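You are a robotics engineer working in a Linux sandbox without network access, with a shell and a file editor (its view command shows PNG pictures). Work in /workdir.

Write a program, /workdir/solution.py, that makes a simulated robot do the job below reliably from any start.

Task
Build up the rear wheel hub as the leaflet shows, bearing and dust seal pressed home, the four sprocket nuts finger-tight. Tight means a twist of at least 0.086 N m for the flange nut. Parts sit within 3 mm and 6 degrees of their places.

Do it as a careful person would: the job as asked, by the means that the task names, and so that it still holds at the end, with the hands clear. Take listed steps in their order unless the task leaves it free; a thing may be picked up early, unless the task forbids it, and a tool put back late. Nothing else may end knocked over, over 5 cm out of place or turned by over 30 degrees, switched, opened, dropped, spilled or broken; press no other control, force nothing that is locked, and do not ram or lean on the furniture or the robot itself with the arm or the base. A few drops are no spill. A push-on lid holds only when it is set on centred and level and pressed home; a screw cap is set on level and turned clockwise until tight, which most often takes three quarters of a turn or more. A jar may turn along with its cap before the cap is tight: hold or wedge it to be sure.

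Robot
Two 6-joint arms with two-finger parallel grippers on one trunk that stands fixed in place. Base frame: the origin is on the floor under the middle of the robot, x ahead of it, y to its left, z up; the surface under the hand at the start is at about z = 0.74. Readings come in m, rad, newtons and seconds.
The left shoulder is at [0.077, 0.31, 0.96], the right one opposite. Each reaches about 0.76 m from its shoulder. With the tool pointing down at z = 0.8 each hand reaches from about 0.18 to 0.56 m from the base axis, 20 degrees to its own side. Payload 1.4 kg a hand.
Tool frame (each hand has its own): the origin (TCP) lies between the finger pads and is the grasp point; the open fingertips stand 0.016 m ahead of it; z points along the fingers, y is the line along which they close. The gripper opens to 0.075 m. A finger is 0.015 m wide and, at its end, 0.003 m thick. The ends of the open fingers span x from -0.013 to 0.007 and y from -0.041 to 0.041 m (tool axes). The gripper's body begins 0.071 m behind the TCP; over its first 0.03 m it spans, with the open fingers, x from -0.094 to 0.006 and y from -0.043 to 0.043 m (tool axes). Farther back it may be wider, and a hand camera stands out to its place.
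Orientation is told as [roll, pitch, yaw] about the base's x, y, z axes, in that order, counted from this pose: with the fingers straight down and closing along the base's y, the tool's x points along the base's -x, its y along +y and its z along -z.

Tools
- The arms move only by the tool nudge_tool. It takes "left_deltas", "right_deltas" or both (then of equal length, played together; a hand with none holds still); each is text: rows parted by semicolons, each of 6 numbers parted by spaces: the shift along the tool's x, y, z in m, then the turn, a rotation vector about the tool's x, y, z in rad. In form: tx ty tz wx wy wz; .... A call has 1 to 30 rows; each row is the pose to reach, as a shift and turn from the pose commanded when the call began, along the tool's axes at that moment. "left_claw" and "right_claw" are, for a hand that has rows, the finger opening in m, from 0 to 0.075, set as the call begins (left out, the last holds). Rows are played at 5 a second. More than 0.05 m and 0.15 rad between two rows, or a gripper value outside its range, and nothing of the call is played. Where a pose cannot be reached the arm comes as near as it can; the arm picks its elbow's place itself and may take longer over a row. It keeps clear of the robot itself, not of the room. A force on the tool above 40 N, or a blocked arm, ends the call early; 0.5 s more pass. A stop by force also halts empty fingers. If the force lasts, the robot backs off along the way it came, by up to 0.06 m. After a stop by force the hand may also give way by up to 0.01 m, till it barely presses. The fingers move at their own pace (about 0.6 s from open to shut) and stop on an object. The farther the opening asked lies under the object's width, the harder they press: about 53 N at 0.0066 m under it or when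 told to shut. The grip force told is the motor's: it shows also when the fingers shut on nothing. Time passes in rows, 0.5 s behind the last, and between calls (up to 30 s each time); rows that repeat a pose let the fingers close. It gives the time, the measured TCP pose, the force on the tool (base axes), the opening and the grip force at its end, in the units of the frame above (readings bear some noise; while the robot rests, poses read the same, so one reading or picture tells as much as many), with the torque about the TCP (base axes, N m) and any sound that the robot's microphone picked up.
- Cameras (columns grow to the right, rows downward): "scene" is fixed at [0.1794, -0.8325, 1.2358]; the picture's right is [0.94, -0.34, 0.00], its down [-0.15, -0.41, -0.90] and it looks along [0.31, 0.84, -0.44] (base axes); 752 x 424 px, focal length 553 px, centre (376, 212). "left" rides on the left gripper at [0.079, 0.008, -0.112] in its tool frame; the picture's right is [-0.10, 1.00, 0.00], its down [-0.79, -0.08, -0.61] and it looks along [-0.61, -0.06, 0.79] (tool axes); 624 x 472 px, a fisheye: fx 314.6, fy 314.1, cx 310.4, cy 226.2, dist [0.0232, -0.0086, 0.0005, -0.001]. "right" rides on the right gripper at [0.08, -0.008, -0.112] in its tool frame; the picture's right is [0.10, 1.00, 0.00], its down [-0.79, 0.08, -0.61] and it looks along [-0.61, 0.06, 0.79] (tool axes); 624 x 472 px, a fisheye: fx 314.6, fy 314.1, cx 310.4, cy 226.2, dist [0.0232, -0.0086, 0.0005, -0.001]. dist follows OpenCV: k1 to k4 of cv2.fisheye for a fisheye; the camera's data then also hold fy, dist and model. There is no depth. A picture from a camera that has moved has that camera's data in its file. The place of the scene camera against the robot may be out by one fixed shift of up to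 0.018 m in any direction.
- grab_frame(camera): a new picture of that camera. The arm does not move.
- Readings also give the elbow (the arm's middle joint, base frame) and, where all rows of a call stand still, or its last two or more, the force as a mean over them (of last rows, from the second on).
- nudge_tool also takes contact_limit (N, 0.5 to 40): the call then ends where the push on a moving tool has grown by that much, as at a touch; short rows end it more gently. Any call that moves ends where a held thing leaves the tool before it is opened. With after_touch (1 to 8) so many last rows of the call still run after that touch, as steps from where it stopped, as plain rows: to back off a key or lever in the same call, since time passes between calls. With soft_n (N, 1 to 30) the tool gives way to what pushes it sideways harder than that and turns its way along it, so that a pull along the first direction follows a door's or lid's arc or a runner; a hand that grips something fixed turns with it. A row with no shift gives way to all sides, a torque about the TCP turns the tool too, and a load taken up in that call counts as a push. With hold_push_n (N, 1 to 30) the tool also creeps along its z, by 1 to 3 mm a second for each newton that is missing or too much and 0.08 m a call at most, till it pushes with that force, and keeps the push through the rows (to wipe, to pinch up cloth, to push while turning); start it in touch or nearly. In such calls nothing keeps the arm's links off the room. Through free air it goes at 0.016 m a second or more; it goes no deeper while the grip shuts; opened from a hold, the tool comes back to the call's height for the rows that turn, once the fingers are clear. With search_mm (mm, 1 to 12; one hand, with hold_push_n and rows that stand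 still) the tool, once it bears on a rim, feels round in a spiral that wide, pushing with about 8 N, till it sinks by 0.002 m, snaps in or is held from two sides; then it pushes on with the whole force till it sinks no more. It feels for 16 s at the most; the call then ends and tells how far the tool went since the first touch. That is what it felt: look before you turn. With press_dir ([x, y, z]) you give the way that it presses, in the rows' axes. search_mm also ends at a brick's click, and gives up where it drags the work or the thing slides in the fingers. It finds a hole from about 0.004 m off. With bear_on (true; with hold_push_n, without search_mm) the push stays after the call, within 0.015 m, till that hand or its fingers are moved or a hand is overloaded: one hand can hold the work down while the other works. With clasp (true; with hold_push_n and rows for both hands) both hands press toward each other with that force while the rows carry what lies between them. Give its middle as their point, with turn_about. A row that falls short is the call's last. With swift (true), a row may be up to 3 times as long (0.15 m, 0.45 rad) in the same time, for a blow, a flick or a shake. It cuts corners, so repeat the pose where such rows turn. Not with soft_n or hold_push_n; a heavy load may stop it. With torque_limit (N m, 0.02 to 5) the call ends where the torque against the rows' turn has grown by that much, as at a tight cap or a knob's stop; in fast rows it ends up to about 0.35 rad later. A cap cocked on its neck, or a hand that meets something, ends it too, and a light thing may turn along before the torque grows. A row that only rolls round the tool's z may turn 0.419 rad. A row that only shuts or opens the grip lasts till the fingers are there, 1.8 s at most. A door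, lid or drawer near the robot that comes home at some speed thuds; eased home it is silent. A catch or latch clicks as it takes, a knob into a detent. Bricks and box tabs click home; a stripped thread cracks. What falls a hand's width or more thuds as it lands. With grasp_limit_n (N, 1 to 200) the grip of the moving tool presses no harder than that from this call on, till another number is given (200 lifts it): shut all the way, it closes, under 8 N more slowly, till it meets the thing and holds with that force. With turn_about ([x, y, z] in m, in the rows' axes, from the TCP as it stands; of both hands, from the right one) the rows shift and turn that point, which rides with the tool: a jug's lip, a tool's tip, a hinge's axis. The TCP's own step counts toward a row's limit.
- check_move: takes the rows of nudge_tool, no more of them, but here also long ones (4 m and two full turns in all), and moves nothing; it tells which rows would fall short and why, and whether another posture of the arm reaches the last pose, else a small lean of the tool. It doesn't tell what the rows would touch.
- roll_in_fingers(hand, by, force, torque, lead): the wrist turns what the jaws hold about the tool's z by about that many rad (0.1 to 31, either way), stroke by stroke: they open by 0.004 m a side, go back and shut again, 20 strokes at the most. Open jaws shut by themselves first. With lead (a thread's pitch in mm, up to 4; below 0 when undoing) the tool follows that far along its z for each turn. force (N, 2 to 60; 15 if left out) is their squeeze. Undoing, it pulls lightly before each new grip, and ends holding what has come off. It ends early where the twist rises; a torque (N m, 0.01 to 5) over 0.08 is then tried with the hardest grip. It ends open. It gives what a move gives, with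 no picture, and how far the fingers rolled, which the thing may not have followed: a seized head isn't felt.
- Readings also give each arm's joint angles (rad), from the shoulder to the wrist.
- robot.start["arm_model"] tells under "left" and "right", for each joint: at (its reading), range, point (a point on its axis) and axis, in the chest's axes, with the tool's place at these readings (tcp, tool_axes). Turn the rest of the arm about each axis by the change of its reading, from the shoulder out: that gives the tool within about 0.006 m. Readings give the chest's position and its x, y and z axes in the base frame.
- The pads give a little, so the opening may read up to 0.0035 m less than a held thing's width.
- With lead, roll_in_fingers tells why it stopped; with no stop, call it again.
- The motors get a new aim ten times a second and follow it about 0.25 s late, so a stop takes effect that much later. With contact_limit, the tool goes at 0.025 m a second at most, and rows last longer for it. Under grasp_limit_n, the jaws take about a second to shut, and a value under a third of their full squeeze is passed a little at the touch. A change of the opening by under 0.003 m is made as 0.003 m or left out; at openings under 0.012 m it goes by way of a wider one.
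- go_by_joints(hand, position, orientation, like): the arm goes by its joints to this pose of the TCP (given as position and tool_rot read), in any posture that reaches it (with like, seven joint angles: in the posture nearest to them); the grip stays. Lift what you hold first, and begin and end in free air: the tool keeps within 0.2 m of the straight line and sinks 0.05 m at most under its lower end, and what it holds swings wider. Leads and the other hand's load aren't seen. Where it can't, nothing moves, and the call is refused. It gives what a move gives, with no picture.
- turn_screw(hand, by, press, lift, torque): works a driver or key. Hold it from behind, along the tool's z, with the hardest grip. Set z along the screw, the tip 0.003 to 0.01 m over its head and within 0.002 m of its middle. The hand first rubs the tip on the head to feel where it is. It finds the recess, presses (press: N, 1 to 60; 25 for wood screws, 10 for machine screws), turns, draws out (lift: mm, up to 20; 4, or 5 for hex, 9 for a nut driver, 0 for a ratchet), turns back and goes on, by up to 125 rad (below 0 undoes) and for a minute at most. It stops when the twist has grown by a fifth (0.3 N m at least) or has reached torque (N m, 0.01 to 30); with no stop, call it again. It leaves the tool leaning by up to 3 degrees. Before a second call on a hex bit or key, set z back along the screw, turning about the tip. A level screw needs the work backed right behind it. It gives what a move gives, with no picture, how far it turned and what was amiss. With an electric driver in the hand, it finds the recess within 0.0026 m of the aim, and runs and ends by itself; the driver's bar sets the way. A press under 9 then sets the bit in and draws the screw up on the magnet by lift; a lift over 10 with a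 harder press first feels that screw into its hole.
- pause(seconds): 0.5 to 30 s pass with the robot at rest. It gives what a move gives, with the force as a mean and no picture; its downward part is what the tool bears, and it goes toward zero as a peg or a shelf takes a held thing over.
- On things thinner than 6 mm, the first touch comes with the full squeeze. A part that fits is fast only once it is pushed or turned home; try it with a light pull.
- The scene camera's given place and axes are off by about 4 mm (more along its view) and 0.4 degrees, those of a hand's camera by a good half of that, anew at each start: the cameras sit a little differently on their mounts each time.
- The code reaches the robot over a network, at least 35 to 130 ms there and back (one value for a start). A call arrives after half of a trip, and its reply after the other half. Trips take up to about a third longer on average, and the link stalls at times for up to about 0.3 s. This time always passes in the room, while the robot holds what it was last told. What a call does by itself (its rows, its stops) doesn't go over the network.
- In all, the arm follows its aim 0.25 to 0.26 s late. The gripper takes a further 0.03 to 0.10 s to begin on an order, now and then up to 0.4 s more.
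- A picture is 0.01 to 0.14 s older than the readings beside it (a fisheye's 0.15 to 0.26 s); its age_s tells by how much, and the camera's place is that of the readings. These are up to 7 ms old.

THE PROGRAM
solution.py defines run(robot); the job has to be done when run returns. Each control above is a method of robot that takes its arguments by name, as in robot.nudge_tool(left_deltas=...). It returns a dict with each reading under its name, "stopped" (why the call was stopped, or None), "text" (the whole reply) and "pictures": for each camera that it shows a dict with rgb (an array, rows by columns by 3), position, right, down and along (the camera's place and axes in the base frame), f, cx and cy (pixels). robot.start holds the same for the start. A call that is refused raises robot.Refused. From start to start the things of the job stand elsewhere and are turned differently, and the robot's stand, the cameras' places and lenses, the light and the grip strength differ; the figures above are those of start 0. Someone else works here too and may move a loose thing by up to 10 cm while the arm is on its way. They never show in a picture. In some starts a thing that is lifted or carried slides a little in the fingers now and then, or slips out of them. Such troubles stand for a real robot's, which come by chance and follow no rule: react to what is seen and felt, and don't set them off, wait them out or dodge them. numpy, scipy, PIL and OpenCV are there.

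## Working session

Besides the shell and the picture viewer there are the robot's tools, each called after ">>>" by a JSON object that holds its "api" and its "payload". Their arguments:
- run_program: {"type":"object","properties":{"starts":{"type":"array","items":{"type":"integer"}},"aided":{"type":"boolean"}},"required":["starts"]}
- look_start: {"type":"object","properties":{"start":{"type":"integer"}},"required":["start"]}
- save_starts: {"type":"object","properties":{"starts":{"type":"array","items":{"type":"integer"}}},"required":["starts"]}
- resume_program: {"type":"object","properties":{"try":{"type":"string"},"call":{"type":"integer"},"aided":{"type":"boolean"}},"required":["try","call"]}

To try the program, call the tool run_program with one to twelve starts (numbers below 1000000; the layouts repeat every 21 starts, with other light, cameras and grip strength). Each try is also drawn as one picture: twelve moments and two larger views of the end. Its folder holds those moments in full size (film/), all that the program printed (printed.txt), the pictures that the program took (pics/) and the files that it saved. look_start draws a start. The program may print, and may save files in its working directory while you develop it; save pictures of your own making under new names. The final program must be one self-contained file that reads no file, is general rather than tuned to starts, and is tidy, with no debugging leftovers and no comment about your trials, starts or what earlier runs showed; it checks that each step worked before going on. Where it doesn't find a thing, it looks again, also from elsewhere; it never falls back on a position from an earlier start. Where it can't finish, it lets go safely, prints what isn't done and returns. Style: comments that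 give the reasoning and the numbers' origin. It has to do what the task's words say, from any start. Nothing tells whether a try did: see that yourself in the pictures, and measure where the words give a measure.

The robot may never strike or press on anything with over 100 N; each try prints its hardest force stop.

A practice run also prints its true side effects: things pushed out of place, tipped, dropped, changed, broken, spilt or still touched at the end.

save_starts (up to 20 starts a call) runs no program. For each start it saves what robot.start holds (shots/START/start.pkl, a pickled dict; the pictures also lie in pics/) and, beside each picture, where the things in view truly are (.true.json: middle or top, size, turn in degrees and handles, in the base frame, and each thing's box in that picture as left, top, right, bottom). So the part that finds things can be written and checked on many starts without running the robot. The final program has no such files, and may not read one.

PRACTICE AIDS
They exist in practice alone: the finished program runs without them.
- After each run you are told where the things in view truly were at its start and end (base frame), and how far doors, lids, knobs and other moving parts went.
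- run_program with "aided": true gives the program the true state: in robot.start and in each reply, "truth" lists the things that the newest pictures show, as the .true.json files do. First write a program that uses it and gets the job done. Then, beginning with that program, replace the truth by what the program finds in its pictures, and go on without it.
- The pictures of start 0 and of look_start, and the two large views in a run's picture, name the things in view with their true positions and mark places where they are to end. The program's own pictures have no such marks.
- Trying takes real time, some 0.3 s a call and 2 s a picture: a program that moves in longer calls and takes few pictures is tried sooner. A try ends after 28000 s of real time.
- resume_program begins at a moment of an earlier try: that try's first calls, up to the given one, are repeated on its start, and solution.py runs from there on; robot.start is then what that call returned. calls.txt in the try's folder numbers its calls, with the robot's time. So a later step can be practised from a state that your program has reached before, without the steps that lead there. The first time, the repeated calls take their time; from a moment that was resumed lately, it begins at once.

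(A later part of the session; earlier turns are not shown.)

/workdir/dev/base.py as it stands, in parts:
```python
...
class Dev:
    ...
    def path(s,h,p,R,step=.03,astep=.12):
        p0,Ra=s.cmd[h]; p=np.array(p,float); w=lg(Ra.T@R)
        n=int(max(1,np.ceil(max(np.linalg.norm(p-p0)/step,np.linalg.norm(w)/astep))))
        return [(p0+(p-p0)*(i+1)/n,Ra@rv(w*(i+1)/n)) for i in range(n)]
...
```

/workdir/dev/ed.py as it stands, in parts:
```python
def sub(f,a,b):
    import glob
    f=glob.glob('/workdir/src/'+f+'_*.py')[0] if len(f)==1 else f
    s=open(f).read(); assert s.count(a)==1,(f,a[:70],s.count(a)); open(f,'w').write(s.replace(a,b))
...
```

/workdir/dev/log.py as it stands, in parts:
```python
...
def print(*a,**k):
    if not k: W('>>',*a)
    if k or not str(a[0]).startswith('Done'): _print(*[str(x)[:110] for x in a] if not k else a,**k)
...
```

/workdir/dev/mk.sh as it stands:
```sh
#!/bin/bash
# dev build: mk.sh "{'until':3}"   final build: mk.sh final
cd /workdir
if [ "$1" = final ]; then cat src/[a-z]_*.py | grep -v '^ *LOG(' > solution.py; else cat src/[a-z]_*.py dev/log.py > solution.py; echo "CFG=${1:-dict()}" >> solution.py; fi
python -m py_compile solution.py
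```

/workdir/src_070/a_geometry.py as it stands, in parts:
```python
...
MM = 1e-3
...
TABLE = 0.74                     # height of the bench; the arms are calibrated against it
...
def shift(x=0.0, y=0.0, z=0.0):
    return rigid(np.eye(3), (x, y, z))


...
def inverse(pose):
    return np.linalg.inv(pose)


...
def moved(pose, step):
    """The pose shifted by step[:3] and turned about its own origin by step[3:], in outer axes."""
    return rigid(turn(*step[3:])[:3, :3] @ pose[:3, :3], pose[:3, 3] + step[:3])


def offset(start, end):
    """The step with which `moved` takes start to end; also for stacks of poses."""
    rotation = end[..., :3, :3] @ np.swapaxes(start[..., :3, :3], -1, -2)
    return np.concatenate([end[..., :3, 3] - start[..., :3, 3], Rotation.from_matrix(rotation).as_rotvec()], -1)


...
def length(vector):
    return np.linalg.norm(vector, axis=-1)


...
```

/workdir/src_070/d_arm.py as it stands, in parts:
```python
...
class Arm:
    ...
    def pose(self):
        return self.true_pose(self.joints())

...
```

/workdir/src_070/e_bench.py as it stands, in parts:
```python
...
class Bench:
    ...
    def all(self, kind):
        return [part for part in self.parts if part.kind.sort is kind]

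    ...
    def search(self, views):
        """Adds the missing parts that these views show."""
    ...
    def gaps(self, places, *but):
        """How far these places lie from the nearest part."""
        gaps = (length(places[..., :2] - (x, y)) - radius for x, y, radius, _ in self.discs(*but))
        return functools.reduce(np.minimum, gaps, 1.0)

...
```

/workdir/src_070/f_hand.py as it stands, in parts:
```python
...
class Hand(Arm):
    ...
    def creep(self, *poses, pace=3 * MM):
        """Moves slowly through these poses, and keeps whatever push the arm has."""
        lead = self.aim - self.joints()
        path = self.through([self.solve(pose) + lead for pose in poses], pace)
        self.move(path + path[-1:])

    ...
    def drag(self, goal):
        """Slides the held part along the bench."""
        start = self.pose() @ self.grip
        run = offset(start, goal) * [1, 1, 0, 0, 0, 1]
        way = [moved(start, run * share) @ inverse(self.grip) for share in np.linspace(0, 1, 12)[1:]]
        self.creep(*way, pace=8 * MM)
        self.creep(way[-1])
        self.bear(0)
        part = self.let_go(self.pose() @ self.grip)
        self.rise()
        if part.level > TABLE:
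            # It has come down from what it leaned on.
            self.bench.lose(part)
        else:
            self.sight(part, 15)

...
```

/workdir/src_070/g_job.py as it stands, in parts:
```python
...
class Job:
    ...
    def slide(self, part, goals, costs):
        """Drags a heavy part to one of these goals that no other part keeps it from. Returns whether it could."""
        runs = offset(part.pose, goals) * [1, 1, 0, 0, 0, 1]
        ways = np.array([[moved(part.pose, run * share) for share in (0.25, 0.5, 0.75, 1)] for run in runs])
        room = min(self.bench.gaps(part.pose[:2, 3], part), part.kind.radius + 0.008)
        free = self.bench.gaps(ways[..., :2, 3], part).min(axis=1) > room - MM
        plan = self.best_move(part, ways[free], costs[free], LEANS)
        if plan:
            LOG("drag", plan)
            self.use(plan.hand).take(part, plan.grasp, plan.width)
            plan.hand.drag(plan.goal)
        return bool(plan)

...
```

```bash
cd /workdir; cut -c1-170 runs/070_start255/log.txt | grep "site\|drag\|CHECK" | head -20; n=$(grep -n "Done: carrier" runs/070_start255/log.txt | cut -d: -f1); tail -n +$n runs/070_start255/log.txt | cut -c1-160 | grep -v "identify\|patch" | head -120
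```

```text
#59 t116 CHECKPOINT 1
#59 t116 site [ 0.46  -0.175] 8.285 [0.655 0.054]
#81 t177 drag hub left lean 0.70 cost 0.79 [655.0 53.7] -> [455.5 -180.3]
#100 t214 CHECKPOINT 2
#153 t294 CHECKPOINT 3
#204 t362 CHECKPOINT 4
#290 t495 CHECKPOINT 5
#362 t605 CHECKPOINT 6
#434 t715 CHECKPOINT 7
#510 t837 CHECKPOINT 8
#537 t876 CHECKPOINT 9
#538 t879 drag sprocket right lean 0.56 cost 2.33 [670.1 -239.8] -> [600.0 -460.0]
#553 t899 drag sprocket right lean 0.49 cost 2.37 [668.5 -239.7] -> [600.0 -460.0]
#599 t971 drag sprocket right lean 0.77 cost 1.70 [496.0 -137.1] -> [500.0 -480.0]
#627 t1051 drag sprocket right lean 0.49 cost 1.81 [505.8 -483.5] -> [540.0 -460.0]
#652 t1097 drag sprocket right lean 0.49 cost 1.50 [508.8 -486.1] -> [540.0 -460.0]
#674 t1139 drag sprocket right lean 0.77 cost 1.77 [509.5 -487.7] -> [540.0 -460.0]
#696 t1185 drag sprocket right lean 0.42 cost 1.73 [507.3 -479.6] -> [500.0 -440.0]
#718 t1228 drag sprocket right lean 0.49 cost 1.66 [506.3 -479.2] -> [560.0 -460.0]
#738 t1267 drag sprocket right lean 0.49 cost 1.62 [506.4 -483.3] -> [540.0 -460.0]
#537 t876 >> Done: carrier
#537 t876 CHECKPOINT 9
#538 t879 drag sprocket right lean 0.56 cost 2.33 [670.1 -239.8] -> [600.0 -460.0]
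#546 t890 miss [0.4 -1.1 -2.9 0.2 0.1 -0.1]
#548 t893 miss [-1.3 -1.9 -3.5 -0.2 0.2 -0.5]
#550 t895 miss [0.5 -1.1 -2.6 -0.2 0.3 -0.3]
#552 t897 miss [-3.0 0.4 -3.9 0.0 0.7 -0.0]
#552 t897 >> Setback: the fingers don't get round the sprocket
#553 t899 drag sprocket right lean 0.49 cost 2.37 [668.5 -239.7] -> [600.0 -460.0]
#561 t910 miss [-1.6 0.8 -0.2 -0.0 -0.1 -0.1]
#563 t912 miss [0.1 0.1 0.4 0.1 -0.1 -0.2]
#565 t914 grip w47.8 m 0.85 off [-0.2 0.5 0.8 0.3 0.0 0.2]
#566 t918   said: stopped in row 15 (right hand): the held thing left the tool; the commanded pose is now the measured one
#566 t918 >> Setback: the sprocket slipped out of the fingers
#572 t926 find sprocket [ 0.647 -0.332] []
#572 t926 fetch sprocket right lean 0.00 cost 0.62 [654.1 -290.1] -> [458.1 -179.2]
#583 t946 miss [-1.5 1.6 -3.2 -0.2 -0.0 -0.3]
#585 t948 miss [-0.7 -0.8 -2.4 -0.2 0.1 0.2]
#587 t950 miss [-0.7 -1.1 -1.0 -0.0 -0.1 -0.2]
#589 t953 grip w48.1 m 0.84 off [-0.4 -0.5 -0.2 0.1 -0.2 0.5]
#591 t959   said: stopped in row 17 (right hand): the held thing left the tool; the commanded pose is now the measured one
#591 t959 >> Setback: the sprocket slipped out of the fingers
#595 t964 find sprocket [ 0.489 -0.167] ['sprocket']
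#599 t971 sight sprocket m 0.43 moved [-0.3 -0.2 0.8 -0.0 0.4 -0.2] z 71.0
#599 t971 sight sprocket m 0.41 moved [2.5 0.7 0.4 0.3 1.4 -0.7] z 71.3
#599 t971 aloft sprocket 0 s 0.00 [0.43 0.41] [489.8 -142.6 811.3] tilt 31 TRUE ('[0.2 8.6 -83.3]', 48, 'h155')
#599 t971 sight sprocket m 0.40 moved [0.0 0.0 0.0 0.0 0.0 0.0] z 59.7
#599 t971 sight sprocket m 0.35 moved [0.0 0.0 0.0 0.0 0.0 0.0] z 59.7
#599 t971 aloft sprocket 0 s 0.00 [0.4  0.35] [495.0 -144.0 799.7] tilt 27 TRUE ('[-5.0 10.0 -71.7]', 48, 'h155')
#599 t971 sight sprocket m 0.41 moved [1.4 0.2 -2.2 -0.8 -0.4 -0.7] z 49.8
#599 t971 sight sprocket m 0.38 moved [0.0 0.0 0.0 0.0 0.0 0.0] z 49.8
#599 t971 aloft sprocket 0 s 0.00 [0.41 0.38] [501.2 -128.9 789.8] tilt 49 TRUE ('[-11.2 -5.1 -61.8]', 48, 'h155')
#599 t971 sight sprocket m 0.43 moved [-0.2 -0.5 1.0 -0.5 -0.3 0.1] z 78.5
#599 t971 sight sprocket m 0.37 moved [0.0 0.0 0.0 0.0 0.0 0.0] z 78.5
#599 t971 aloft sprocket 0 s 0.00 [0.43 0.37] [488.2 -154.2 818.5] tilt 23 TRUE ('[1.8 20.2 -90.5]', 48, 'h155')
#599 t971 sight sprocket m 0.44 moved [-0.0 -0.1 0.1 -0.2 -0.1 -0.1] z 68.6
#599 t971 sight sprocket m 0.35 moved [0.0 0.0 0.0 0.0 0.0 0.0] z 68.6
#599 t971 aloft sprocket 0 s 0.00 [0.44 0.35] [491.0 -145.5 808.6] tilt 30 TRUE ('[-1.0 11.5 -80.6]', 48, 'h155')
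#599 t971 sight sprocket m 0.81 moved [1.6 -2.6 0.2 0.2 -0.2 -0.2] z 62.5
#599 t971 aloft sprocket 0 s 0.00 [0.83 0.81] [496.0 -137.1 802.5] tilt 48 TRUE ('[-6.0 3.1 -74.5]', 48, 'h155')
#599 t971 drag sprocket right lean 0.77 cost 1.70 [496.0 -137.1] -> [500.0 -480.0]
#604 t1009 sight sprocket m 0.84 moved [-0.4 2.7 1.4 0.1 -0.0 0.2] z 63.1
#606 t1011 miss [1.8 -0.1 -1.0 -0.1 -0.2 -0.5]
#608 t1014 miss [-0.6 1.0 -2.6 -0.2 0.1 -0.2]
#610 t1016 miss [-0.0 -0.6 -3.2 -0.3 0.1 -0.2]
#612 t1018 miss [-0.3 -1.1 0.7 -0.3 0.2 -0.2]
#614 t1020 grip w47.5 m 0.88 off [1.0 1.6 -0.1 0.2 -0.2 0.3]
#623 t1043 find sprocket [ 0.507 -0.481] ['sprocket']
#627 t1051 sight sprocket m 0.80 moved [1.1 3.5 -0.6 0.1 -0.1 0.3] z 64.4
#627 t1051 sight sprocket m 0.81 moved [-1.1 -3.5 0.6 -0.1 0.1 -0.3] z 65.0
#627 t1051 aloft sprocket 0 s 0.00 [0.8  0.81] [505.8 -483.5 805.0] tilt 47 TRUE ('[-2.8 5.5 -78.0]', 46, 'h155')
#627 t1051 drag sprocket right lean 0.49 cost 1.81 [505.8 -483.5] -> [540.0 -460.0]
#630 t1065 sight sprocket m 0.83 moved [0.2 2.6 0.3 0.1 0.2 0.3] z 65.3
#634 t1070 miss [-1.6 -1.5 -1.7 0.1 0.4 0.2]
#636 t1072 miss [-1.6 -0.9 -1.8 -0.3 0.1 -0.1]
#638 t1074 miss [-0.4 -0.6 -1.3 -0.1 0.4 -0.0]
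#640 t1076 grip w47.3 m 0.83 off [-0.3 0.0 -1.3 0.2 -0.1 -0.3]
#641 t1080   said: stopped in row 11 (right hand): the held thing left the tool; the commanded pose is now the measured one
#641 t1080 >> Setback: the sprocket slipped out of the fingers
#647 t1087 sight nut m 0.28 moved [0.0 0.0 0.2 0.0 0.0 0.0] z 0.2
#647 t1087 find sprocket [ 0.533 -0.464] ['sprocket']
#652 t1097 aloft sprocket 0 s 0.00 [0.85 0.8 ] [508.8 -486.1 805.6] tilt 46 TRUE ('[-2.8 4.1 -75.6]', 46, 'h150')
#652 t1097 drag sprocket right lean 0.49 cost 1.50 [508.8 -486.1] -> [540.0 -460.0]
#655 t1111 sight sprocket m 0.80 moved [-0.4 2.5 -0.1 0.1 0.3 0.4] z 65.5
#659 t1116 miss [1.1 0.4 1.3 0.1 -0.2 -0.3]
#661 t1118 miss [-1.1 -0.3 -0.8 -0.2 0.2 0.0]
#663 t1121 grip w47.5 m 0.81 off [-0.7 0.5 -1.3 0.4 0.2 -0.0]
#664 t1123   said: stopped in row 8 (right hand): the held thing left the tool; the commanded pose is now the measured one
#664 t1123 >> Setback: the sprocket slipped out of the fingers
#670 t1131 find sprocket [ 0.527 -0.467] ['sprocket']
#674 t1139 aloft sprocket 0 s 0.00 [0.81 0.79] [509.5 -487.7 805.5] tilt 46 TRUE ('[-2.5 3.7 -75.5]', 46, 'h150')
#674 t1139 drag sprocket right lean 0.77 cost 1.77 [509.5 -487.7] -> [540.0 -460.0]
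#681 t1159 miss [-0.3 -1.4 0.9 -0.3 0.3 0.0]
#683 t1162 grip w47.5 m 0.82 off [0.6 1.2 -0.2 0.3 -0.0 0.2]
#685 t1168   said: stopped in row 12 (right hand): the held thing left the tool; the commanded pose is now the measured one
#685 t1168 >> Setback: the sprocket slipped out of the fingers
#691 t1175 find sprocket [ 0.562 -0.435] ['sprocket']
#696 t1185 aloft sprocket 0 s 0.00 [0.85 0.78] [507.3 -479.6 804.5] tilt 40 TRUE ('[-4.3 3.6 -60.5]', 40, 'h122')
#696 t1185 drag sprocket right lean 0.42 cost 1.73 [507.3 -479.6] -> [500.0 -440.0]
#703 t1204 miss [0.8 -0.7 1.3 -0.1 -0.1 0.2]
#705 t1206 miss [0.9 -1.1 -0.5 -0.3 0.1 -0.1]
#707 t1208 grip w47.7 m 0.83 off [-0.0 0.8 -0.8 0.4 -0.2 0.1]
#708 t1212   said: stopped in row 12 (right hand): the held thing left the tool; the commanded pose is now the measured one
#708 t1212 >> Setback: the sprocket slipped out of the fingers
#714 t1220 find sprocket [ 0.503 -0.442] ['sprocket']
#718 t1228 aloft sprocket 0 s 0.00 [0.83 0.75] [506.3 -479.2 804.8] tilt 38 TRUE ('[-2.3 4.2 -49.8]', 37, 'h99')
#718 t1228 drag sprocket right lean 0.49 cost 1.66 [506.3 -479.2] -> [560.0 -460.0]
#725 t1246 miss [-0.6 -0.8 -0.4 -0.1 -0.0 -0.4]
#727 t1249 grip w47.2 m 0.83 off [0.8 0.7 -1.4 0.0 -0.6 -0.3]
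#728 t1251   said: stopped in row 7 (right hand): the held thing left the tool; the commanded pose is now the measured one
#728 t1251 >> Setback: the sprocket slipped out of the fingers
#734 t1259 find sprocket [ 0.533 -0.467] ['sprocket']
#738 t1267 aloft sprocket 0 s 0.00 [0.86 0.79] [506.4 -483.3 804.7] tilt 44 TRUE ('[-2.4 4.3 -54.7]', 44, 'h109')
#738 t1267 drag sprocket right lean 0.49 cost 1.62 [506.4 -483.3] -> [540.0 -460.0]
#745 t1284 miss [-0.5 -0.4 -4.5 0.4 0.3 0.1]
#747 t1286 miss [-0.7 -0.3 -1.0 0.0 0.5 0.0]
#749 t1288 grip w47.1 m 0.82 off [-0.1 1.1 -1.9 0.2 0.4 0.6]
#750 t1292   said: stopped in row 12 (right hand): the held thing left the tool; the commanded pose is now the measured one
#750 t1292 >> Setback: the sprocket slipped out of the fingers
#756 t1300 find sprocket [ 0.537 -0.463] []
#756 t1300 fetch sprocket right lean 0.00 cost 0.30 [556.8 -393.1] -> [458.2 -179.6]
#758 t1304   base m 0.25 [-15.3 -42.3 0.4 -0.6 0.3 -0.6]
#758 t1304 >> Setback: the hub isn't where it was
#762 t1311   base m 0.29 [96.1 -32.3 -1.2 -0.8 0.5 -2.4]
#762 t1311 >> Setback: the hub isn't where it was
#764 t1314   base m 0.27 [87.1 -38.9 0.1 -0.5 0.2 -0.1]
#764 t1314 >> Setback: the hub isn't where it was
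#766 t1318   base m 0.30 [111.0 54.4 1.2 -0.3 0.1 0.0]
#766 t1318 >> Setback: the hub isn't where it was
#768 t1322   base m 0.29 [-20.3 -146.8 0.3 -0.8 -0.3 -1.4]
#768 t1322 >> Setback: the hub isn't where it was
#770 t1326   base m 0.29 [-18.0 -144.5 0.6 -0.9 0.6 -0.3]
#770 t1326 >> Setback: the hub isn't where it was
#772 t1330   base m 0.26 [87.2 -38.2 0.4 -0.7 0.4 -1.9]
#772 t1330 >> Setback: the hub isn't where it was
#774 t1334   YAW ERROR -24.9
#774 t1334   base m 0.28 [-32.2 -122.8 0.6 0.6 0.5 -25.8]
#774 t1334 >> Setback: the hub isn't where it was
#776 t1338   base m 0.26 [-27.8 -131.0 0.4 -0.5 1.1 -0.0]
#776 t1338 >> Setback: the hub isn't where it was
```

View /workdir/runs/070_start255/film.png

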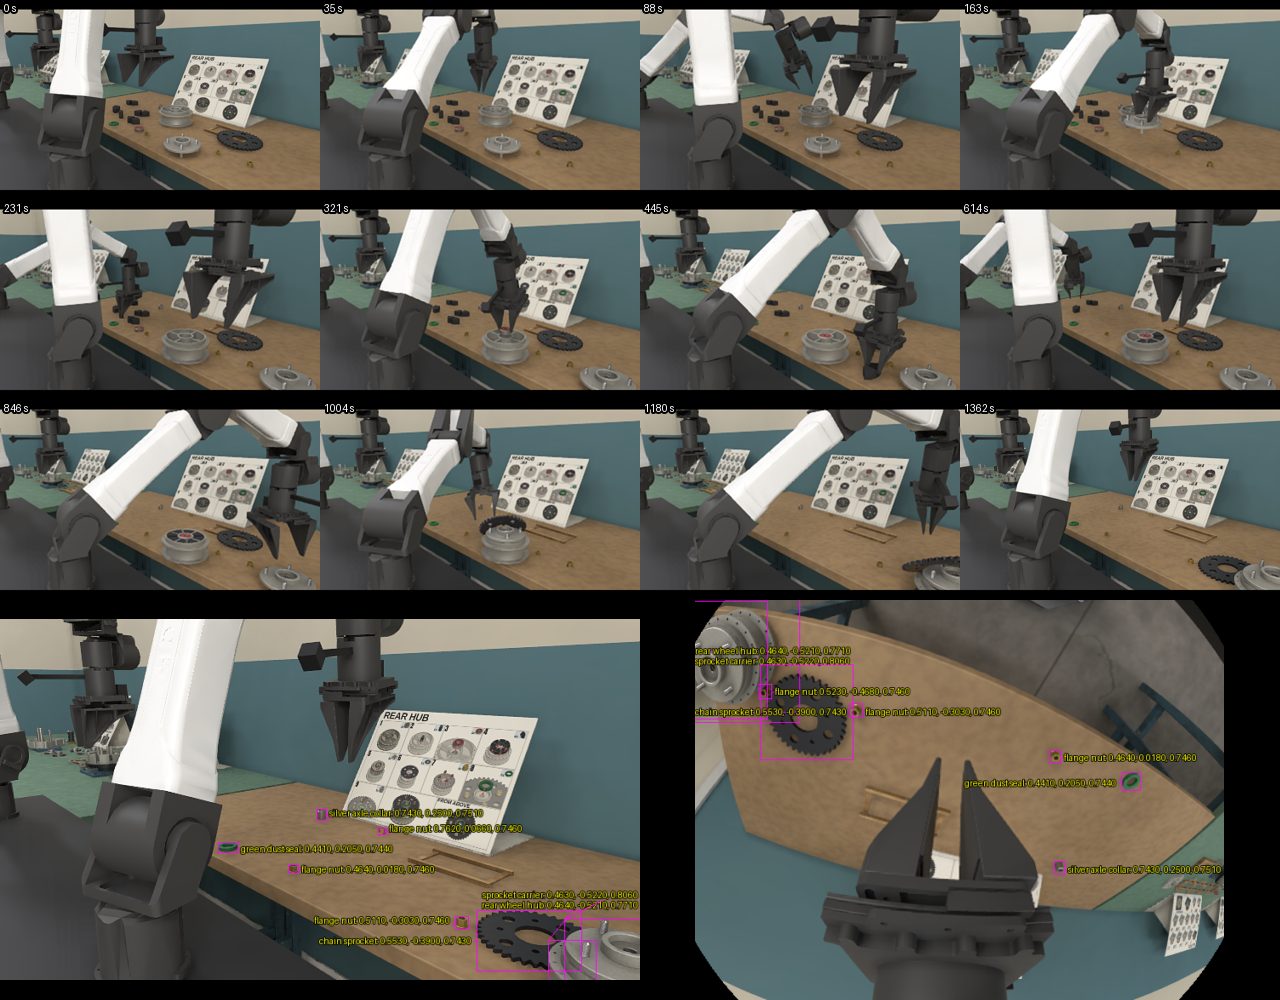

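```bash
cd /workdir && python - <<'E'
import glob,re,os
rows=[]
for d in sorted(glob.glob('runs/0[5-7][0-9]_start*')):
    if int(d[5:8])<56 or not os.path.exists(d+'/log.txt'): continue
    L=open(d+'/log.txt').read().split('\n'); cur=None
    for i,l in enumerate(L):
        m=re.search(r'(fetch|ferry|drag|flip) (\w+) (\w+) lean (\S+) cost (\S+)',l)
        if m:
            cur=dict(run=d[5:],op=m[1],part=m[2],lean=float(m[4]),miss=None,grip=None,out='ok',n=l.split()[0]); 
        elif cur and ' miss ' in l: cur['miss']=l.split('miss')[1]
        elif cur and ' grip w' in l and cur['grip'] is None: cur['grip']=l.split('grip')[1][:6]; cur['gn']=int(l.split()[0][1:]); rows.append(cur)
        elif cur and cur['grip'] and 'slipped' in l and cur['out']=='ok': cur['out']='slip+%d %s'%(int(l.split()[0][1:])-cur['gn'],L[i-1].split('said:')[-1][:20] if 'said' in L[i-1] else '')
import collections
c=collections.Counter((r['part'],r['op'],r['out']!='ok') for r in rows)
for k in sorted({k[:2] for k in c}): print(k,c[(*k,True)],'/',c[(*k,True)]+c[(*k,False)])
for r in rows:
    if r['part']=='sprocket' and r['out']!='ok' and not (r['run']=='070_start255' and r['gn']>600): print(r['run'],r['n'],r['op'],r['lean'],r['miss'],r['grip'],r['out'])
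E
for s in 265 269 253; do echo == $s; grep -B6 -A4 "Setback: the hub isn\|doesn't go in" runs/070_start$s/log.txt | cut -c1-150; done
```

```text
('bearing', 'ferry') 1 / 31
('bearing', 'fetch') 4 / 82
('carrier', 'ferry') 1 / 19
('carrier', 'fetch') 4 / 80
('collar', 'ferry') 0 / 33
('collar', 'fetch') 5 / 67
('collar', 'flip') 0 / 1
('damper', 'ferry') 2 / 140
('damper', 'fetch') 8 / 299
('damper', 'flip') 0 / 6
('hub', 'drag') 0 / 94
('nut', 'ferry') 0 / 79
('nut', 'fetch') 2 / 262
('nut', 'flip') 0 / 12
('seal', 'ferry') 0 / 26
('seal', 'fetch') 2 / 67
('sprocket', 'drag') 15 / 33
('sprocket', 'ferry') 0 / 5
('sprocket', 'fetch') 12 / 80
('tube', 'ferry') 1 / 28
('tube', 'fetch') 3 / 82
('tube', 'flip') 0 / 1
056_start129 #514 drag 0.56  [1.6 -0.3 -2.0 -0.2 -0.1 -0.3]  w46.7 slip+1  stopped in row 6 (r
056_start134 #431 fetch 0.0  [1.0 -0.6 1.5 0.1 -0.1 -0.1]  w46.8 slip+2  stopped in row 11 (
056_start139 #609 drag 0.7  [-0.1 -1.5 -0.4 -0.3 -0.0 0.1]  w47.4 slip+1  stopped in row 16 (
060_start149 #599 fetch 0.0  [1.3 -1.4 0.7 0.2 -0.1 0.0]  w48.3 slip+2  stopped in row 11 (
060_start152 #486 drag 0.49  [-0.4 -0.5 0.2 -0.1 -0.0 -0.2]  w47.8 slip+1  stopped in row 11 (
060_start152 #505 drag 0.49  [-0.2 -0.3 0.6 -0.1 -0.0 -0.1]  w48.1 slip+1  stopped in row 13 (
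061_start154 #107 fetch 0.0  [0.7 -0.2 0.3 0.2 -0.1 -0.2]  w48.1 slip+3  heard: thud
062_start154 #105 fetch 0.0  [-0.9 -0.1 -0.8 -0.1 0.1 -0.1]  w48.1 slip+3 
062_start156 #149 fetch 0.0  [-0.9 -0.2 -1.0 0.1 0.3 0.2]  w48.1 slip+3 
062_start162 #105 fetch 0.0  [-0.0 -0.2 -1.3 0.3 0.1 0.3]  w48.3 slip+3 
062_start164 #145 fetch 0.0  [-0.6 0.7 -0.8 -0.0 0.1 -0.0]  w48.4 slip+3 
064_start181 #549 drag 0.7  [-0.3 0.1 -0.3 0.1 0.1 0.0]  w47.5 slip+2  stopped in row 5 (r
064_start189 #439 fetch 0.0  [0.1 -0.1 0.1 -0.0 0.0 -0.1]  w48.2 slip+2  stopped in row 13 (
064_start189 #484 fetch 0.0  [-0.5 -0.4 -1.0 -0.1 0.0 -0.2]  w48.0 slip+1  stopped in row 7 (r
066_start222 #453 fetch 0.0  [-1.1 0.2 -1.0 0.0 0.1 -0.1]  w48.1 slip+1  stopped in row 7 (r
067_start236 #479 drag 0.49  [-1.0 0.1 -0.6 0.2 0.3 0.1]  w47.9 slip+1  stopped in row 12 (
067_start236 #496 drag 0.42  [0.5 1.2 0.8 0.1 -0.0 -0.0]  w48.3 slip+1  stopped in row 12 (
070_start255 #553 drag 0.49  [0.1 0.1 0.4 0.1 -0.1 -0.2]  w47.8 slip+1  stopped in row 15 (
070_start255 #572 fetch 0.0  [-0.7 -1.1 -1.0 -0.0 -0.1 -0.2]  w48.1 slip+2  stopped in row 17 (
070_start256 #469 drag 0.49  [-0.1 -0.2 0.4 -0.0 -0.2 0.1]  w47.9 slip+1  stopped in row 14 (
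070_start256 #486 fetch 0.0  [-1.4 -0.4 0.7 0.2 -0.0 0.1]  w48.3 slip+2  stopped in row 13 (
== 265
#103 t209 drag hub left lean 0.84 cost 0.92 [672.7 15.9] -> [460.1 -205.0]
#111 t224 sight hub m 0.59 moved [-0.5 0.4 1.1 0.0 0.0 0.0] z 1.1
#113 t226 sight hub m 0.58 moved [-0.3 -0.1 1.3 0.0 0.0 -0.1] z 1.3
#113 t226 miss [-1.4 0.7 -1.1 -0.2 -0.0 -0.1]
#115 t228 grip w4.5 m 0.59 off [-2.7 1.4 -1.0 -0.1 0.0 1.0]
#122 t246 sight hub m 0.35 moved [0.0 0.0 2.3 -0.6 -0.1 -0.0] z 2.3
#122 t246 >> Setback: the hub isn't where it was
#129 t262 find hub [ 0.456 -0.212] []
#129 t262 site [ 0.465 -0.185] 4.598 [ 0.459 -0.208]
#129 t262 drag hub right lean 0.00 cost 0.02 [458.9 -207.7] -> [466.8 -178.2]
#136 t273 miss [-0.7 0.2 0.5 0.0 0.1 -0.1]
== 269
#252 t428   held m 0.81 slid [-0.4 -0.7 0.7 -1.3 0.2 -0.0]
#252 t428 gauge [0.7 0.4 52.3 1.2 1.2 -0.2] m 0.81 0.74 w31.9 TRUE-est [0.2 0.6 -1.4] h24
#262 t445 press 3.0 False [1.2 -1.3 0.5 -0.5 -0.2 -0.1]
#263 t446 press 6.0 False [0.9 -1.4 0.1 -0.5 -0.2 -0.2]
#264 t448   said: stopped in row 3 (left hand): the force on the tool passed its limit at 40 N (the readings are from after the stop); the commanded p
#265 t448   base m 0.29 [6.4 -41.5 -3.0 -1.0 -0.6 -1.2]
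#265 t448 >> Setback: the hub isn't where it was
#272 t462   base m 0.79 [3.1 -33.2 -0.9 -0.1 0.3 -2.9]
#279 t479 press 3.0 False [-0.7 -0.7 1.0 0.1 -0.1 0.0]
#280 t480 press 6.0 False [-2.0 -0.6 0.5 0.1 0.2 0.1]
#282 t481 tips 0.8775
== 253
#452 t728 gauge [-2.0 -0.5 60.1 0.1 -0.6 -0.8] m 0.67 0.71 w51.2 TRUE-est [0.7 1.3 -0.1] h41
#454 t731 gauge [-0.3 0.8 65.1 -0.5 1.8 0.0] m 0.67 0.70 w51.2 TRUE-est [-1.0 -0.3 -1.1] h42
#456 t733 gauge [-2.3 -0.9 70.9 0.2 -0.6 -0.1] m 0.67 0.78 w51.2 TRUE-est [0.4 0.4 -1.9] h43
#458 t736 gauge [1.0 1.2 63.4 0.0 0.2 0.4] m 0.66 0.81 w51.2 TRUE-est [-0.2 0.6 -1.4] h42
#460 t738 gauge [0.6 -0.4 68.0 -0.5 0.2 -0.1] m 0.67 0.75 w51.2 TRUE-est [-0.3 0.6 -1.0] h42
#463 t742 gauge [0.0 -0.8 60.2 -0.6 0.9 -0.1] m 0.68 0.77 w51.2 TRUE-est [-0.5 0.3 -1.2] h42
#463 t742 >> Setback: the carrier doesn't go in
#477 t763 patch carrier [480.0 -440.0] s 0.59 m 0.77
#477 t763 find carrier [ 0.481 -0.441] []
#477 t763 fetch carrier right lean 0.00 cost 0.03 [481.5 -440.5] -> [368.7 -30.8]
#486 t781 miss [0.1 -0.1 1.2 -0.0 0.2 -0.4]
```

```bash
cd /workdir && grep -n "^#2[5-7][0-9] " runs/070_start269/log.txt | cut -c1-260 | sed -n 1,30p; sed -n 259,268p runs/070_start269/calls.txt | cut -c1-330; cat src/d_arm.py | sed -n 95,214p
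```

```text
97:#252 t428   held m 0.81 slid [-0.4 -0.7 0.7 -1.3 0.2 -0.0]
98:#252 t428 gauge [0.7 0.4 52.3 1.2 1.2 -0.2] m 0.81 0.74 w31.9 TRUE-est [0.2 0.6 -1.4] h24
99:#262 t445 press 3.0 False [1.2 -1.3 0.5 -0.5 -0.2 -0.1]
100:#263 t446 press 6.0 False [0.9 -1.4 0.1 -0.5 -0.2 -0.2]
101:#264 t448   said: stopped in row 3 (left hand): the force on the tool passed its limit at 40 N (the readings are from after the stop); the commanded pose is now the measured one
102:#265 t448   base m 0.29 [6.4 -41.5 -3.0 -1.0 -0.6 -1.2]
103:#265 t448 >> Setback: the hub isn't where it was
104:#272 t462   base m 0.79 [3.1 -33.2 -0.9 -0.1 0.3 -2.9]
105:#279 t479 press 3.0 False [-0.7 -0.7 1.0 0.1 -0.1 0.0]
259 438.4 s nudge_tool
260 440.5 s nudge_tool
261 443.5 s nudge_tool
262 444.7 s nudge_tool
263 445.9 s nudge_tool
264 447.5 s nudge_tool
265 447.6 s grab_frame
266 450.5 s nudge_tool
267 451.3 s go_by_joints
268 452.2 s nudge_tool
        true = backward(inverse(self.foot(self.errors)) @ pose)
        return true - joint_errors(true - self.errors[:6], self.errors)

    def slack(self, pose):
        """How many radians the tightest joint has to spare at this pose; below 0 it is out of reach."""
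        joints = self.solve(pose)
        # The elbow has to stay bent both as it is read and as it truly is.
        least = LIMITS[0] + [0, 0, max(-self.errors[2], 0), 0, 0, 0]
        return np.minimum(joints - least, LIMITS[1] - joints).min(axis=-1)

    def note(self, reply):
        """Takes in a reply's readings, and passes on its sounds."""
        self.readings.update(reply)
        for sound in re.findall(r"\b(snap|pop)\b", reply["text"]):
            self.hear(sound)

    # -- moving

    def play(self, path, claw=None, **options):
        """Commands a list of joint angles, one a row. Returns why the call stopped early, if it did."""
        for first in range(0, len(path), 30):
            rows = np.array(path[first:first + 30])
            steps = offset(np.eye(4), inverse(forward(self.aim)) @ forward(rows))
            options[self.side + "_deltas"] = "; ".join(" ".join(f"{value:.5f}" for value in step) for step in steps)
            if claw is not None:
                options[self.side + "_claw"] = float(np.clip(claw, 0, 0.075))
            reply = self.robot.nudge_tool(**options)
            self.note(reply)
            self.adrift |= bool(reply["stopped"]) or "out of reach" in reply["text"]
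            self.aim = self.joints() if "the measured one" in reply["text"] else rows[-1]
            if reply["stopped"]:
                return reply["stopped"]
        return None

    def anchor(self):
        """Rows count from the commanded pose, which is unsure after a stop. In free air, this sets it anew."""
        pose, joints = shift(*SHOULDERS[self.side]) @ forward(self.aim), self.readings[self.side + "_joint angles"]
        angles = Rotation.from_matrix(pose[:3, :3] @ DOWNWARD).as_euler("xyz")
        # If the pose is refused, the arm stays adrift and this is tried again at the next one.
        with contextlib.suppress(self.robot.Refused):
            self.note(self.robot.go_by_joints(hand=self.side, position=pose[:3, 3].tolist(),
                                              orientation=angles.tolist(), like=list(joints)))
            self.adrift = False

    def rows_to(self, joints, pace=35 * MM, start=None):
        """Even steps of the joints, short enough for the limits of a row (0.05 m, 0.15 rad)."""
        start = self.aim if start is None else start
        for count in itertools.count(1):
            path = np.linspace(start, joints, count + 1)
            poses = forward(path)
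            steps = offset(poses[:-1], poses[1:])
            if length(steps[:, :3]).max() <= pace and length(steps[:, 3:]).max() <= 0.14:
                return list(path[1:])

    def look(self):
        picture = self.robot.grab_frame(camera=self.side)["pictures"][self.side]
        return View(picture, self, self.joints(camera_pose(picture) @ inverse(self.given_mount)), self.opening())


class Calibration:
    """Finds both arms' errors from pictures of their own fingers and of parts that stand on the bench."""

    def __init__(self, arms):
        self.arms, self.sightings, self.finger_sightings, self.landmarks = arms, [], [], {}

    @staticmethod
    def whitener(fit, floor):
        """Scales a pose's residual to unit variance; `floor` is what the model itself leaves unexplained."""
        scatter = np.linalg.inv(fit.weight + np.diag(1 / spread(300, 300, 90, 90) ** 2)) + np.diag(floor ** 2)
        return np.linalg.inv(np.linalg.cholesky(scatter))

    def add(self, view, fit, part):
        self.landmarks.setdefault(part, np.r_[fit.pose[:2, 3], yaw_of(fit.pose)])
        self.sightings.append((view.arm, view.joints, view.to_camera @ fit.pose,
                               self.whitener(fit, spread(0.7, 0.7, 0.15, 0.15)), part))

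    def add_fingers(self, view):
        shape = fingers(view.opening)
        guess = view.slide(shape, view.tool, 12, past_hand=False)
        fit = view.fit(shape, guess, spread(4, 4, 0.3, 0.3), reach=5, past_hand=False)
        if fit.match > 0.6:
            self.finger_sightings.append((view.arm, view.tool, view.to_camera @ fit.pose,
                                          self.whitener(fit, spread(0.1, 0.1, 0.05, 0.05))))

    def residuals(self, values):
        count = len(ERROR_SIZES)
        poses = {part: upright((x, y, TABLE), yaw)
                 for part, (x, y, yaw) in zip(self.landmarks, values[len(self.arms) * count:].reshape(-1, 3))}
        blocks = []
        for index, arm in enumerate(self.arms):
            errors = values[index * count:(index + 1) * count]
            mount = arm.mount(errors)
            blocks += [white @ offset(tool, tool @ mount @ seen)
                       for who, tool, seen, white in self.finger_sightings if who is arm]
            own = [sighting[1:] for sighting in self.sightings if sighting[0] is arm]
            if own:
                joints, seen, white, parts = zip(*own)
                miss = offset(np.array([poses[part] for part in parts]),
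                              arm.true_pose(np.array(joints), errors) @ mount @ np.array(seen))
                miss[:, 5] = wrapped(miss[:, 5], np.pi / 2)
                blocks += list(np.einsum("nij,nj->ni", white, miss))
        return np.array(blocks)

    def solve(self):
        values = np.concatenate([arm.errors for arm in self.arms] + list(self.landmarks.values()))
        prior = np.r_[np.tile(1 / ERROR_SIZES ** 2, len(self.arms)), np.zeros(3 * len(self.landmarks))]
        for count in range(4):
            miss = self.residuals(values)
            steps = 1e-6 * np.eye(len(values))
            slopes = np.stack([(self.residuals(values + step) - miss).ravel() for step in steps], 1) / 1e-6
            # Once the estimate is near, a sighting that disagrees with the rest counts for less.
            weights = np.repeat(1 / (1 + (miss ** 2).sum(axis=1) / 25 * (count > 0)), 6)
            values = values - np.linalg.solve(slopes.T @ (slopes * weights[:, None]) + np.diag(prior + 1),
                                              slopes.T @ (weights * miss.ravel()) + prior * values)
        for arm in self.arms:
            arm.errors, values = np.split(values, [len(ERROR_SIZES)])
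        for part, (x, y, yaw) in zip(list(self.landmarks), values.reshape(-1, 3)):
            self.landmarks[part], part.pose = np.array([x, y, yaw]), upright((x, y, TABLE), yaw)
        return (miss ** 2).sum(axis=1)
```

```bash
cd /workdir && sed -n '/^def run/,$p' dev/log.py | cut -c1-220; cat dev/dryall.sh; sed -n 588,596p runs/070_start255/calls.txt
```

```text
def run(robot):
    R=Spy(robot); cfg=CFG
    if cfg.get('pre'): exec(open('/workdir/dev/'+cfg['pre']).read(),globals())
    if cfg.get('resume'):
        S=load(cfg['resume'],R); job=S['job']; DEV.update(n=S['n'],step=S['step']); job.refusal=R.Refused; upgrade(job); exec(cfg.get('fix',''))
    else: job=Job(R)
    DEV['job']=job; left=[s for s in job.steps()[DEV['step']:cfg.get('until')] if s[0] not in cfg.get('skip',())]
    try:
        while left and job.persevere(left[0][1]):
            print('Done:',left.pop(0)[0]); DEV['step']+=1
            r=job.hands[0].readings; r.pop('pictures',None); dump('ck%02d.pkl'%DEV['step'],dict(job=job,n=DEV['n'],step=DEV['step'])); W('CHECKPOINT',DEV['step'])
        job.persevere(job.withdraw)
    except Exception: _print(traceback.format_exc()[-700:]); W(traceback.format_exc())
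    print('Not done: '+left[0][0] if left else 'ALL DONE','t=%.0f'%DEV['t'])
_run=run
def run(robot):
    cfg=CFG
    if not cfg.get('exp'): return _run(robot)
    R=Spy(robot)
    if cfg.get('resume'): S=load(cfg['resume'],R); job=S['job']; DEV.update(n=S['n'],step=S['step']); job.refusal=R.Refused; upgrade(job)
    else: job=Job(R)
    DEV['job']=job; g=dict(globals(),job=job,R=R); exec(open('/workdir/dev/'+cfg['exp']).read(),g)
cd /workdir/dev; seq 0 19 | OMP_NUM_THREADS=1 xargs -P 2 -n 1 python dry.py > /tmp/dry.txt 2>&1; sort -n /tmp/dry.txt | grep -E '!!|HIT|\(no|Error' | cut -c1-700; sort -n /tmp/dry.txt | awk '{n=gsub(/>>/,""); printf "%s:%d ", $1, n}'
588 952.7 s nudge_tool
589 952.8 s grab_frame
590 955.0 s nudge_tool
591 959.3 s nudge_tool
592 961.1 s nudge_tool
593 961.9 s go_by_joints
594 963.9 s nudge_tool
595 964.0 s grab_frame
596 967.0 s nudge_tool
```

```bash
cd /workdir && cat > /tmp/e3.py <<'E'
exec(open('/workdir/dev/ed.py').read())
sub('g','''        room = min(self.bench.gaps(part.pose[:2, 3], part), part.kind.radius + 0.008)
        free = self.bench.gaps(ways[..., :2, 3], part).min(axis=1) > room - MM
''','''        # All along its way it has to keep off the other parts, and to get away from one that it leans on.
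        start, tracks = part.pose[:2, 3], np.linspace(0, runs[:, :2], 40)
        room = self.bench.gaps(start, part) + 0.6 * (part.level > TABLE) * length(tracks)
        free = np.all(self.bench.gaps(start + tracks, part) > np.minimum(room, part.kind.radius + 0.008) - MM, axis=0)
''')
sub('f','''        """Slides the held part along the bench."""
        start = self.pose() @ self.grip
        run = offset(start, goal) * [1, 1, 0, 0, 0, 1]
        way = [moved(start, run * share) @ inverse(self.grip) for share in np.linspace(0, 1, 12)[1:]]
        self.creep(*way, pace=8 * MM)
''','''        """Slides the held part along the bench. One that leans on others may be hooked on them, and is lifted clear."""
        start = self.pose() @ self.grip
        run = offset(start, goal) * [1, 1, 0, 0, 0, 1]
        way = [moved(start, run * share) @ inverse(self.grip) for share in np.linspace(0, 1, 12)]
        if self.part.level > TABLE:
            way = [shift(z=0.03) @ pose for pose in way] + way[-1:]
        self.creep(*way, pace=8 * MM)
''')
E
python /tmp/e3.py; cat dev/ed.py | head -20; time bash dev/dryall.sh; dev/mk.sh "dict(until=10, resume='/workdir/runs/070_start255/ck09.pkl', fix='b=job.bench; b.lose(b.all(SPROCKETS)[0]); b.lost=[(SPROCKETS,np.array([.489,-.167]))]; [(h.readings.update(robot.start), setattr(h,\"aim\",h.joints() if h.side==\"right\" else h.aim), setattr(h,\"adrift\",True)) for h in job.hands]')"
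```

```text
def sub(f,a,b):
    import glob
    f=glob.glob('/workdir/src/'+f+'_*.py')[0] if len(f)==1 else f
    s=open(f).read(); assert s.count(a)==1,(f,a[:70],s.count(a)); open(f,'w').write(s.replace(a,b))
def between(f,a,b,new):
    import glob
    f=glob.glob('/workdir/src/'+f+'_*.py')[0] if len(f)==1 else f
    s=open(f).read(); assert s.count(a)==1,(f,a[:70],s.count(a)); i=s.index(a); j=s.index(b,i+1) if b else len(s); open(f,'w').write(s[:i]+new+s[j:])
3 11s rows 3616 site[ .46 -.18] c8.2 from[.65 .05] >>car.r(.0,.4) ==hub.l(.7,.8) >>tub.l(.0,.7) tub.r(.0,.0) bea.r(.4,.5) >>dam.r(.7,2.2) dam.r(.0,.1) >>dam.l(.4,2.3) dam.r(.0,.4) >>dam.l(.4,2.4) dam.r(.0,.4) >>dam.l(.8,3.5) dam.r(.0,.6) car.r(.0,.1) ==spr.r(.6,2.4) spr.r(.0,.3) nut.r(.0,.1) nut.r(.0,.3) nut.r(.0,.4) HIT-2 HIT-2 HIT-3 raked HIT-3 raked >>nut.l(.7,1.3) nut.r(.0,.1) >>sea.l(.0,1.1) sea.r(.0,.4) >>col.l(.9,1.5) col.r(.0,.0)
13 9s rows 3439 site[ .46 -.2 ] c9.4 from[.67 .03] >>nut.r(.1,.3) >>car.r(.0,.5) ==hub.l(.8,.9) tub.r(.0,.2) >>bea.l(.0,1.0) bea.r(.0,.0) >>dam.l(.0,2.1) dam.r(.4,.4) >>dam.l(.8,2.7) dam.r(.4,.4) >>dam.l(.0,2.1) dam.r(.4,.5) HIT-0 HIT-0 HIT-3 raked >>dam.l(.8,3.5) dam.r(.4,.5) car.r(.0,.1) ==spr.r(.7,2.1) spr.r(.0,.3) nut.r(.0,.0) nut.r(.0,.0) nut.r(.0,.0) nut.r(.0,.5) sea.r(.0,.4) >>col.l(.4,.8) col.r(.0,.0)
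if:0 if:0 /workdir/dev/dry.py:31::0 /workdir/dev/dry.py:31::0 0:4 1:2 2:6 3:9 4:5 5:6 6:7 7:3 8:3 9:3 10:3 11:4 12:4 13:8 14:4 15:1 16:4 17:4 18:4 19:4 real	1m55.729s
user	3m18.968s
sys	0m11.139s
```

>>> {"api": "resume_program", "payload": {"try": "070_start255", "call": 591, "aided": true}}

```text
start 255: the program ran to its end; ended at 3029 s after 1303 calls; force stops 0; side effects: none; picture: runs/071_start255/film.png
truly, at the start (base frame, m): rear wheel hub middle [0.648, 0.052, 0.771], turned -172.0 degrees; black distance tube middle [0.511, 0.258, 0.757], turned 60.0 degrees; rubber damper middle [0.687, 0.421, 0.751], turned 26.0 degrees; rubber damper middle [0.513, 0.17, 0.751], turned 8.0 degrees; rubber damper middle [0.606, 0.227, 0.751], turned -144.0 degrees; rubber damper middle [0.556, 0.368, 0.751], turned 145.0 degrees; sprocket carrier middle [0.468, -0.155, 0.761], turned 86.0 degrees; chain sprocket middle [0.663, -0.239, 0.75], turned -74.0 degrees; silver axle collar middle [0.743, 0.25, 0.751], turned 21.0 degrees; wheel bearing middle [0.475, 0.077, 0.746], turned -12.0 degrees; green dust seal middle [0.441, 0.205, 0.744], turned 75.0 degrees; flange nut middle [0.528, -0.248, 0.746], turned 128.0 degrees; flange nut middle [0.464, 0.018, 0.746], turned -167.0 degrees; flange nut middle [0.762, 0.066, 0.746], turned 103.0 degrees; flange nut middle [0.535, -0.349, 0.746], turned -96.0 degrees
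truly, at the end (base frame, m): rear wheel hub middle [0.497, -0.082, 0.771], turned -153.0 degrees; sprocket carrier middle [0.496, -0.083, 0.806], turned 27.0 degrees; chain sprocket middle [0.534, 0.031, 0.778], turned 114.0 degrees; silver axle collar middle [0.743, 0.25, 0.751], turned 21.0 degrees; wheel bearing middle [0.497, -0.082, 0.796], turned -14.0 degrees; green dust seal middle [0.441, 0.205, 0.744], turned 75.0 degrees; flange nut middle [0.457, -0.538, 0.746], turned -180.0 degrees; flange nut middle [0.432, -0.497, 0.746], turned 0.0 degrees; flange nut middle [0.762, 0.066, 0.746], turned 103.0 degrees; flange nut middle [0.418, -0.559, 0.746], turned -61.0 degrees
Setback: the hand doesn't reach that far
Setback: the hub isn't where it was
Setback: no way to bring the sprocket
Setback: no way to bring the sprocket
Setback: no way to bring the sprocket
Setback: no way to bring the sprocket
Setback: no way to bring the sprocket
Setback: the nut has to be taken another way
Setback: no way to bring the sprocket
Setback: no way to bring the sprocket
Setback: the nut has to be taken another way
Setback: the nut has to be taken another way
Not done: sprocket t=3029
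```

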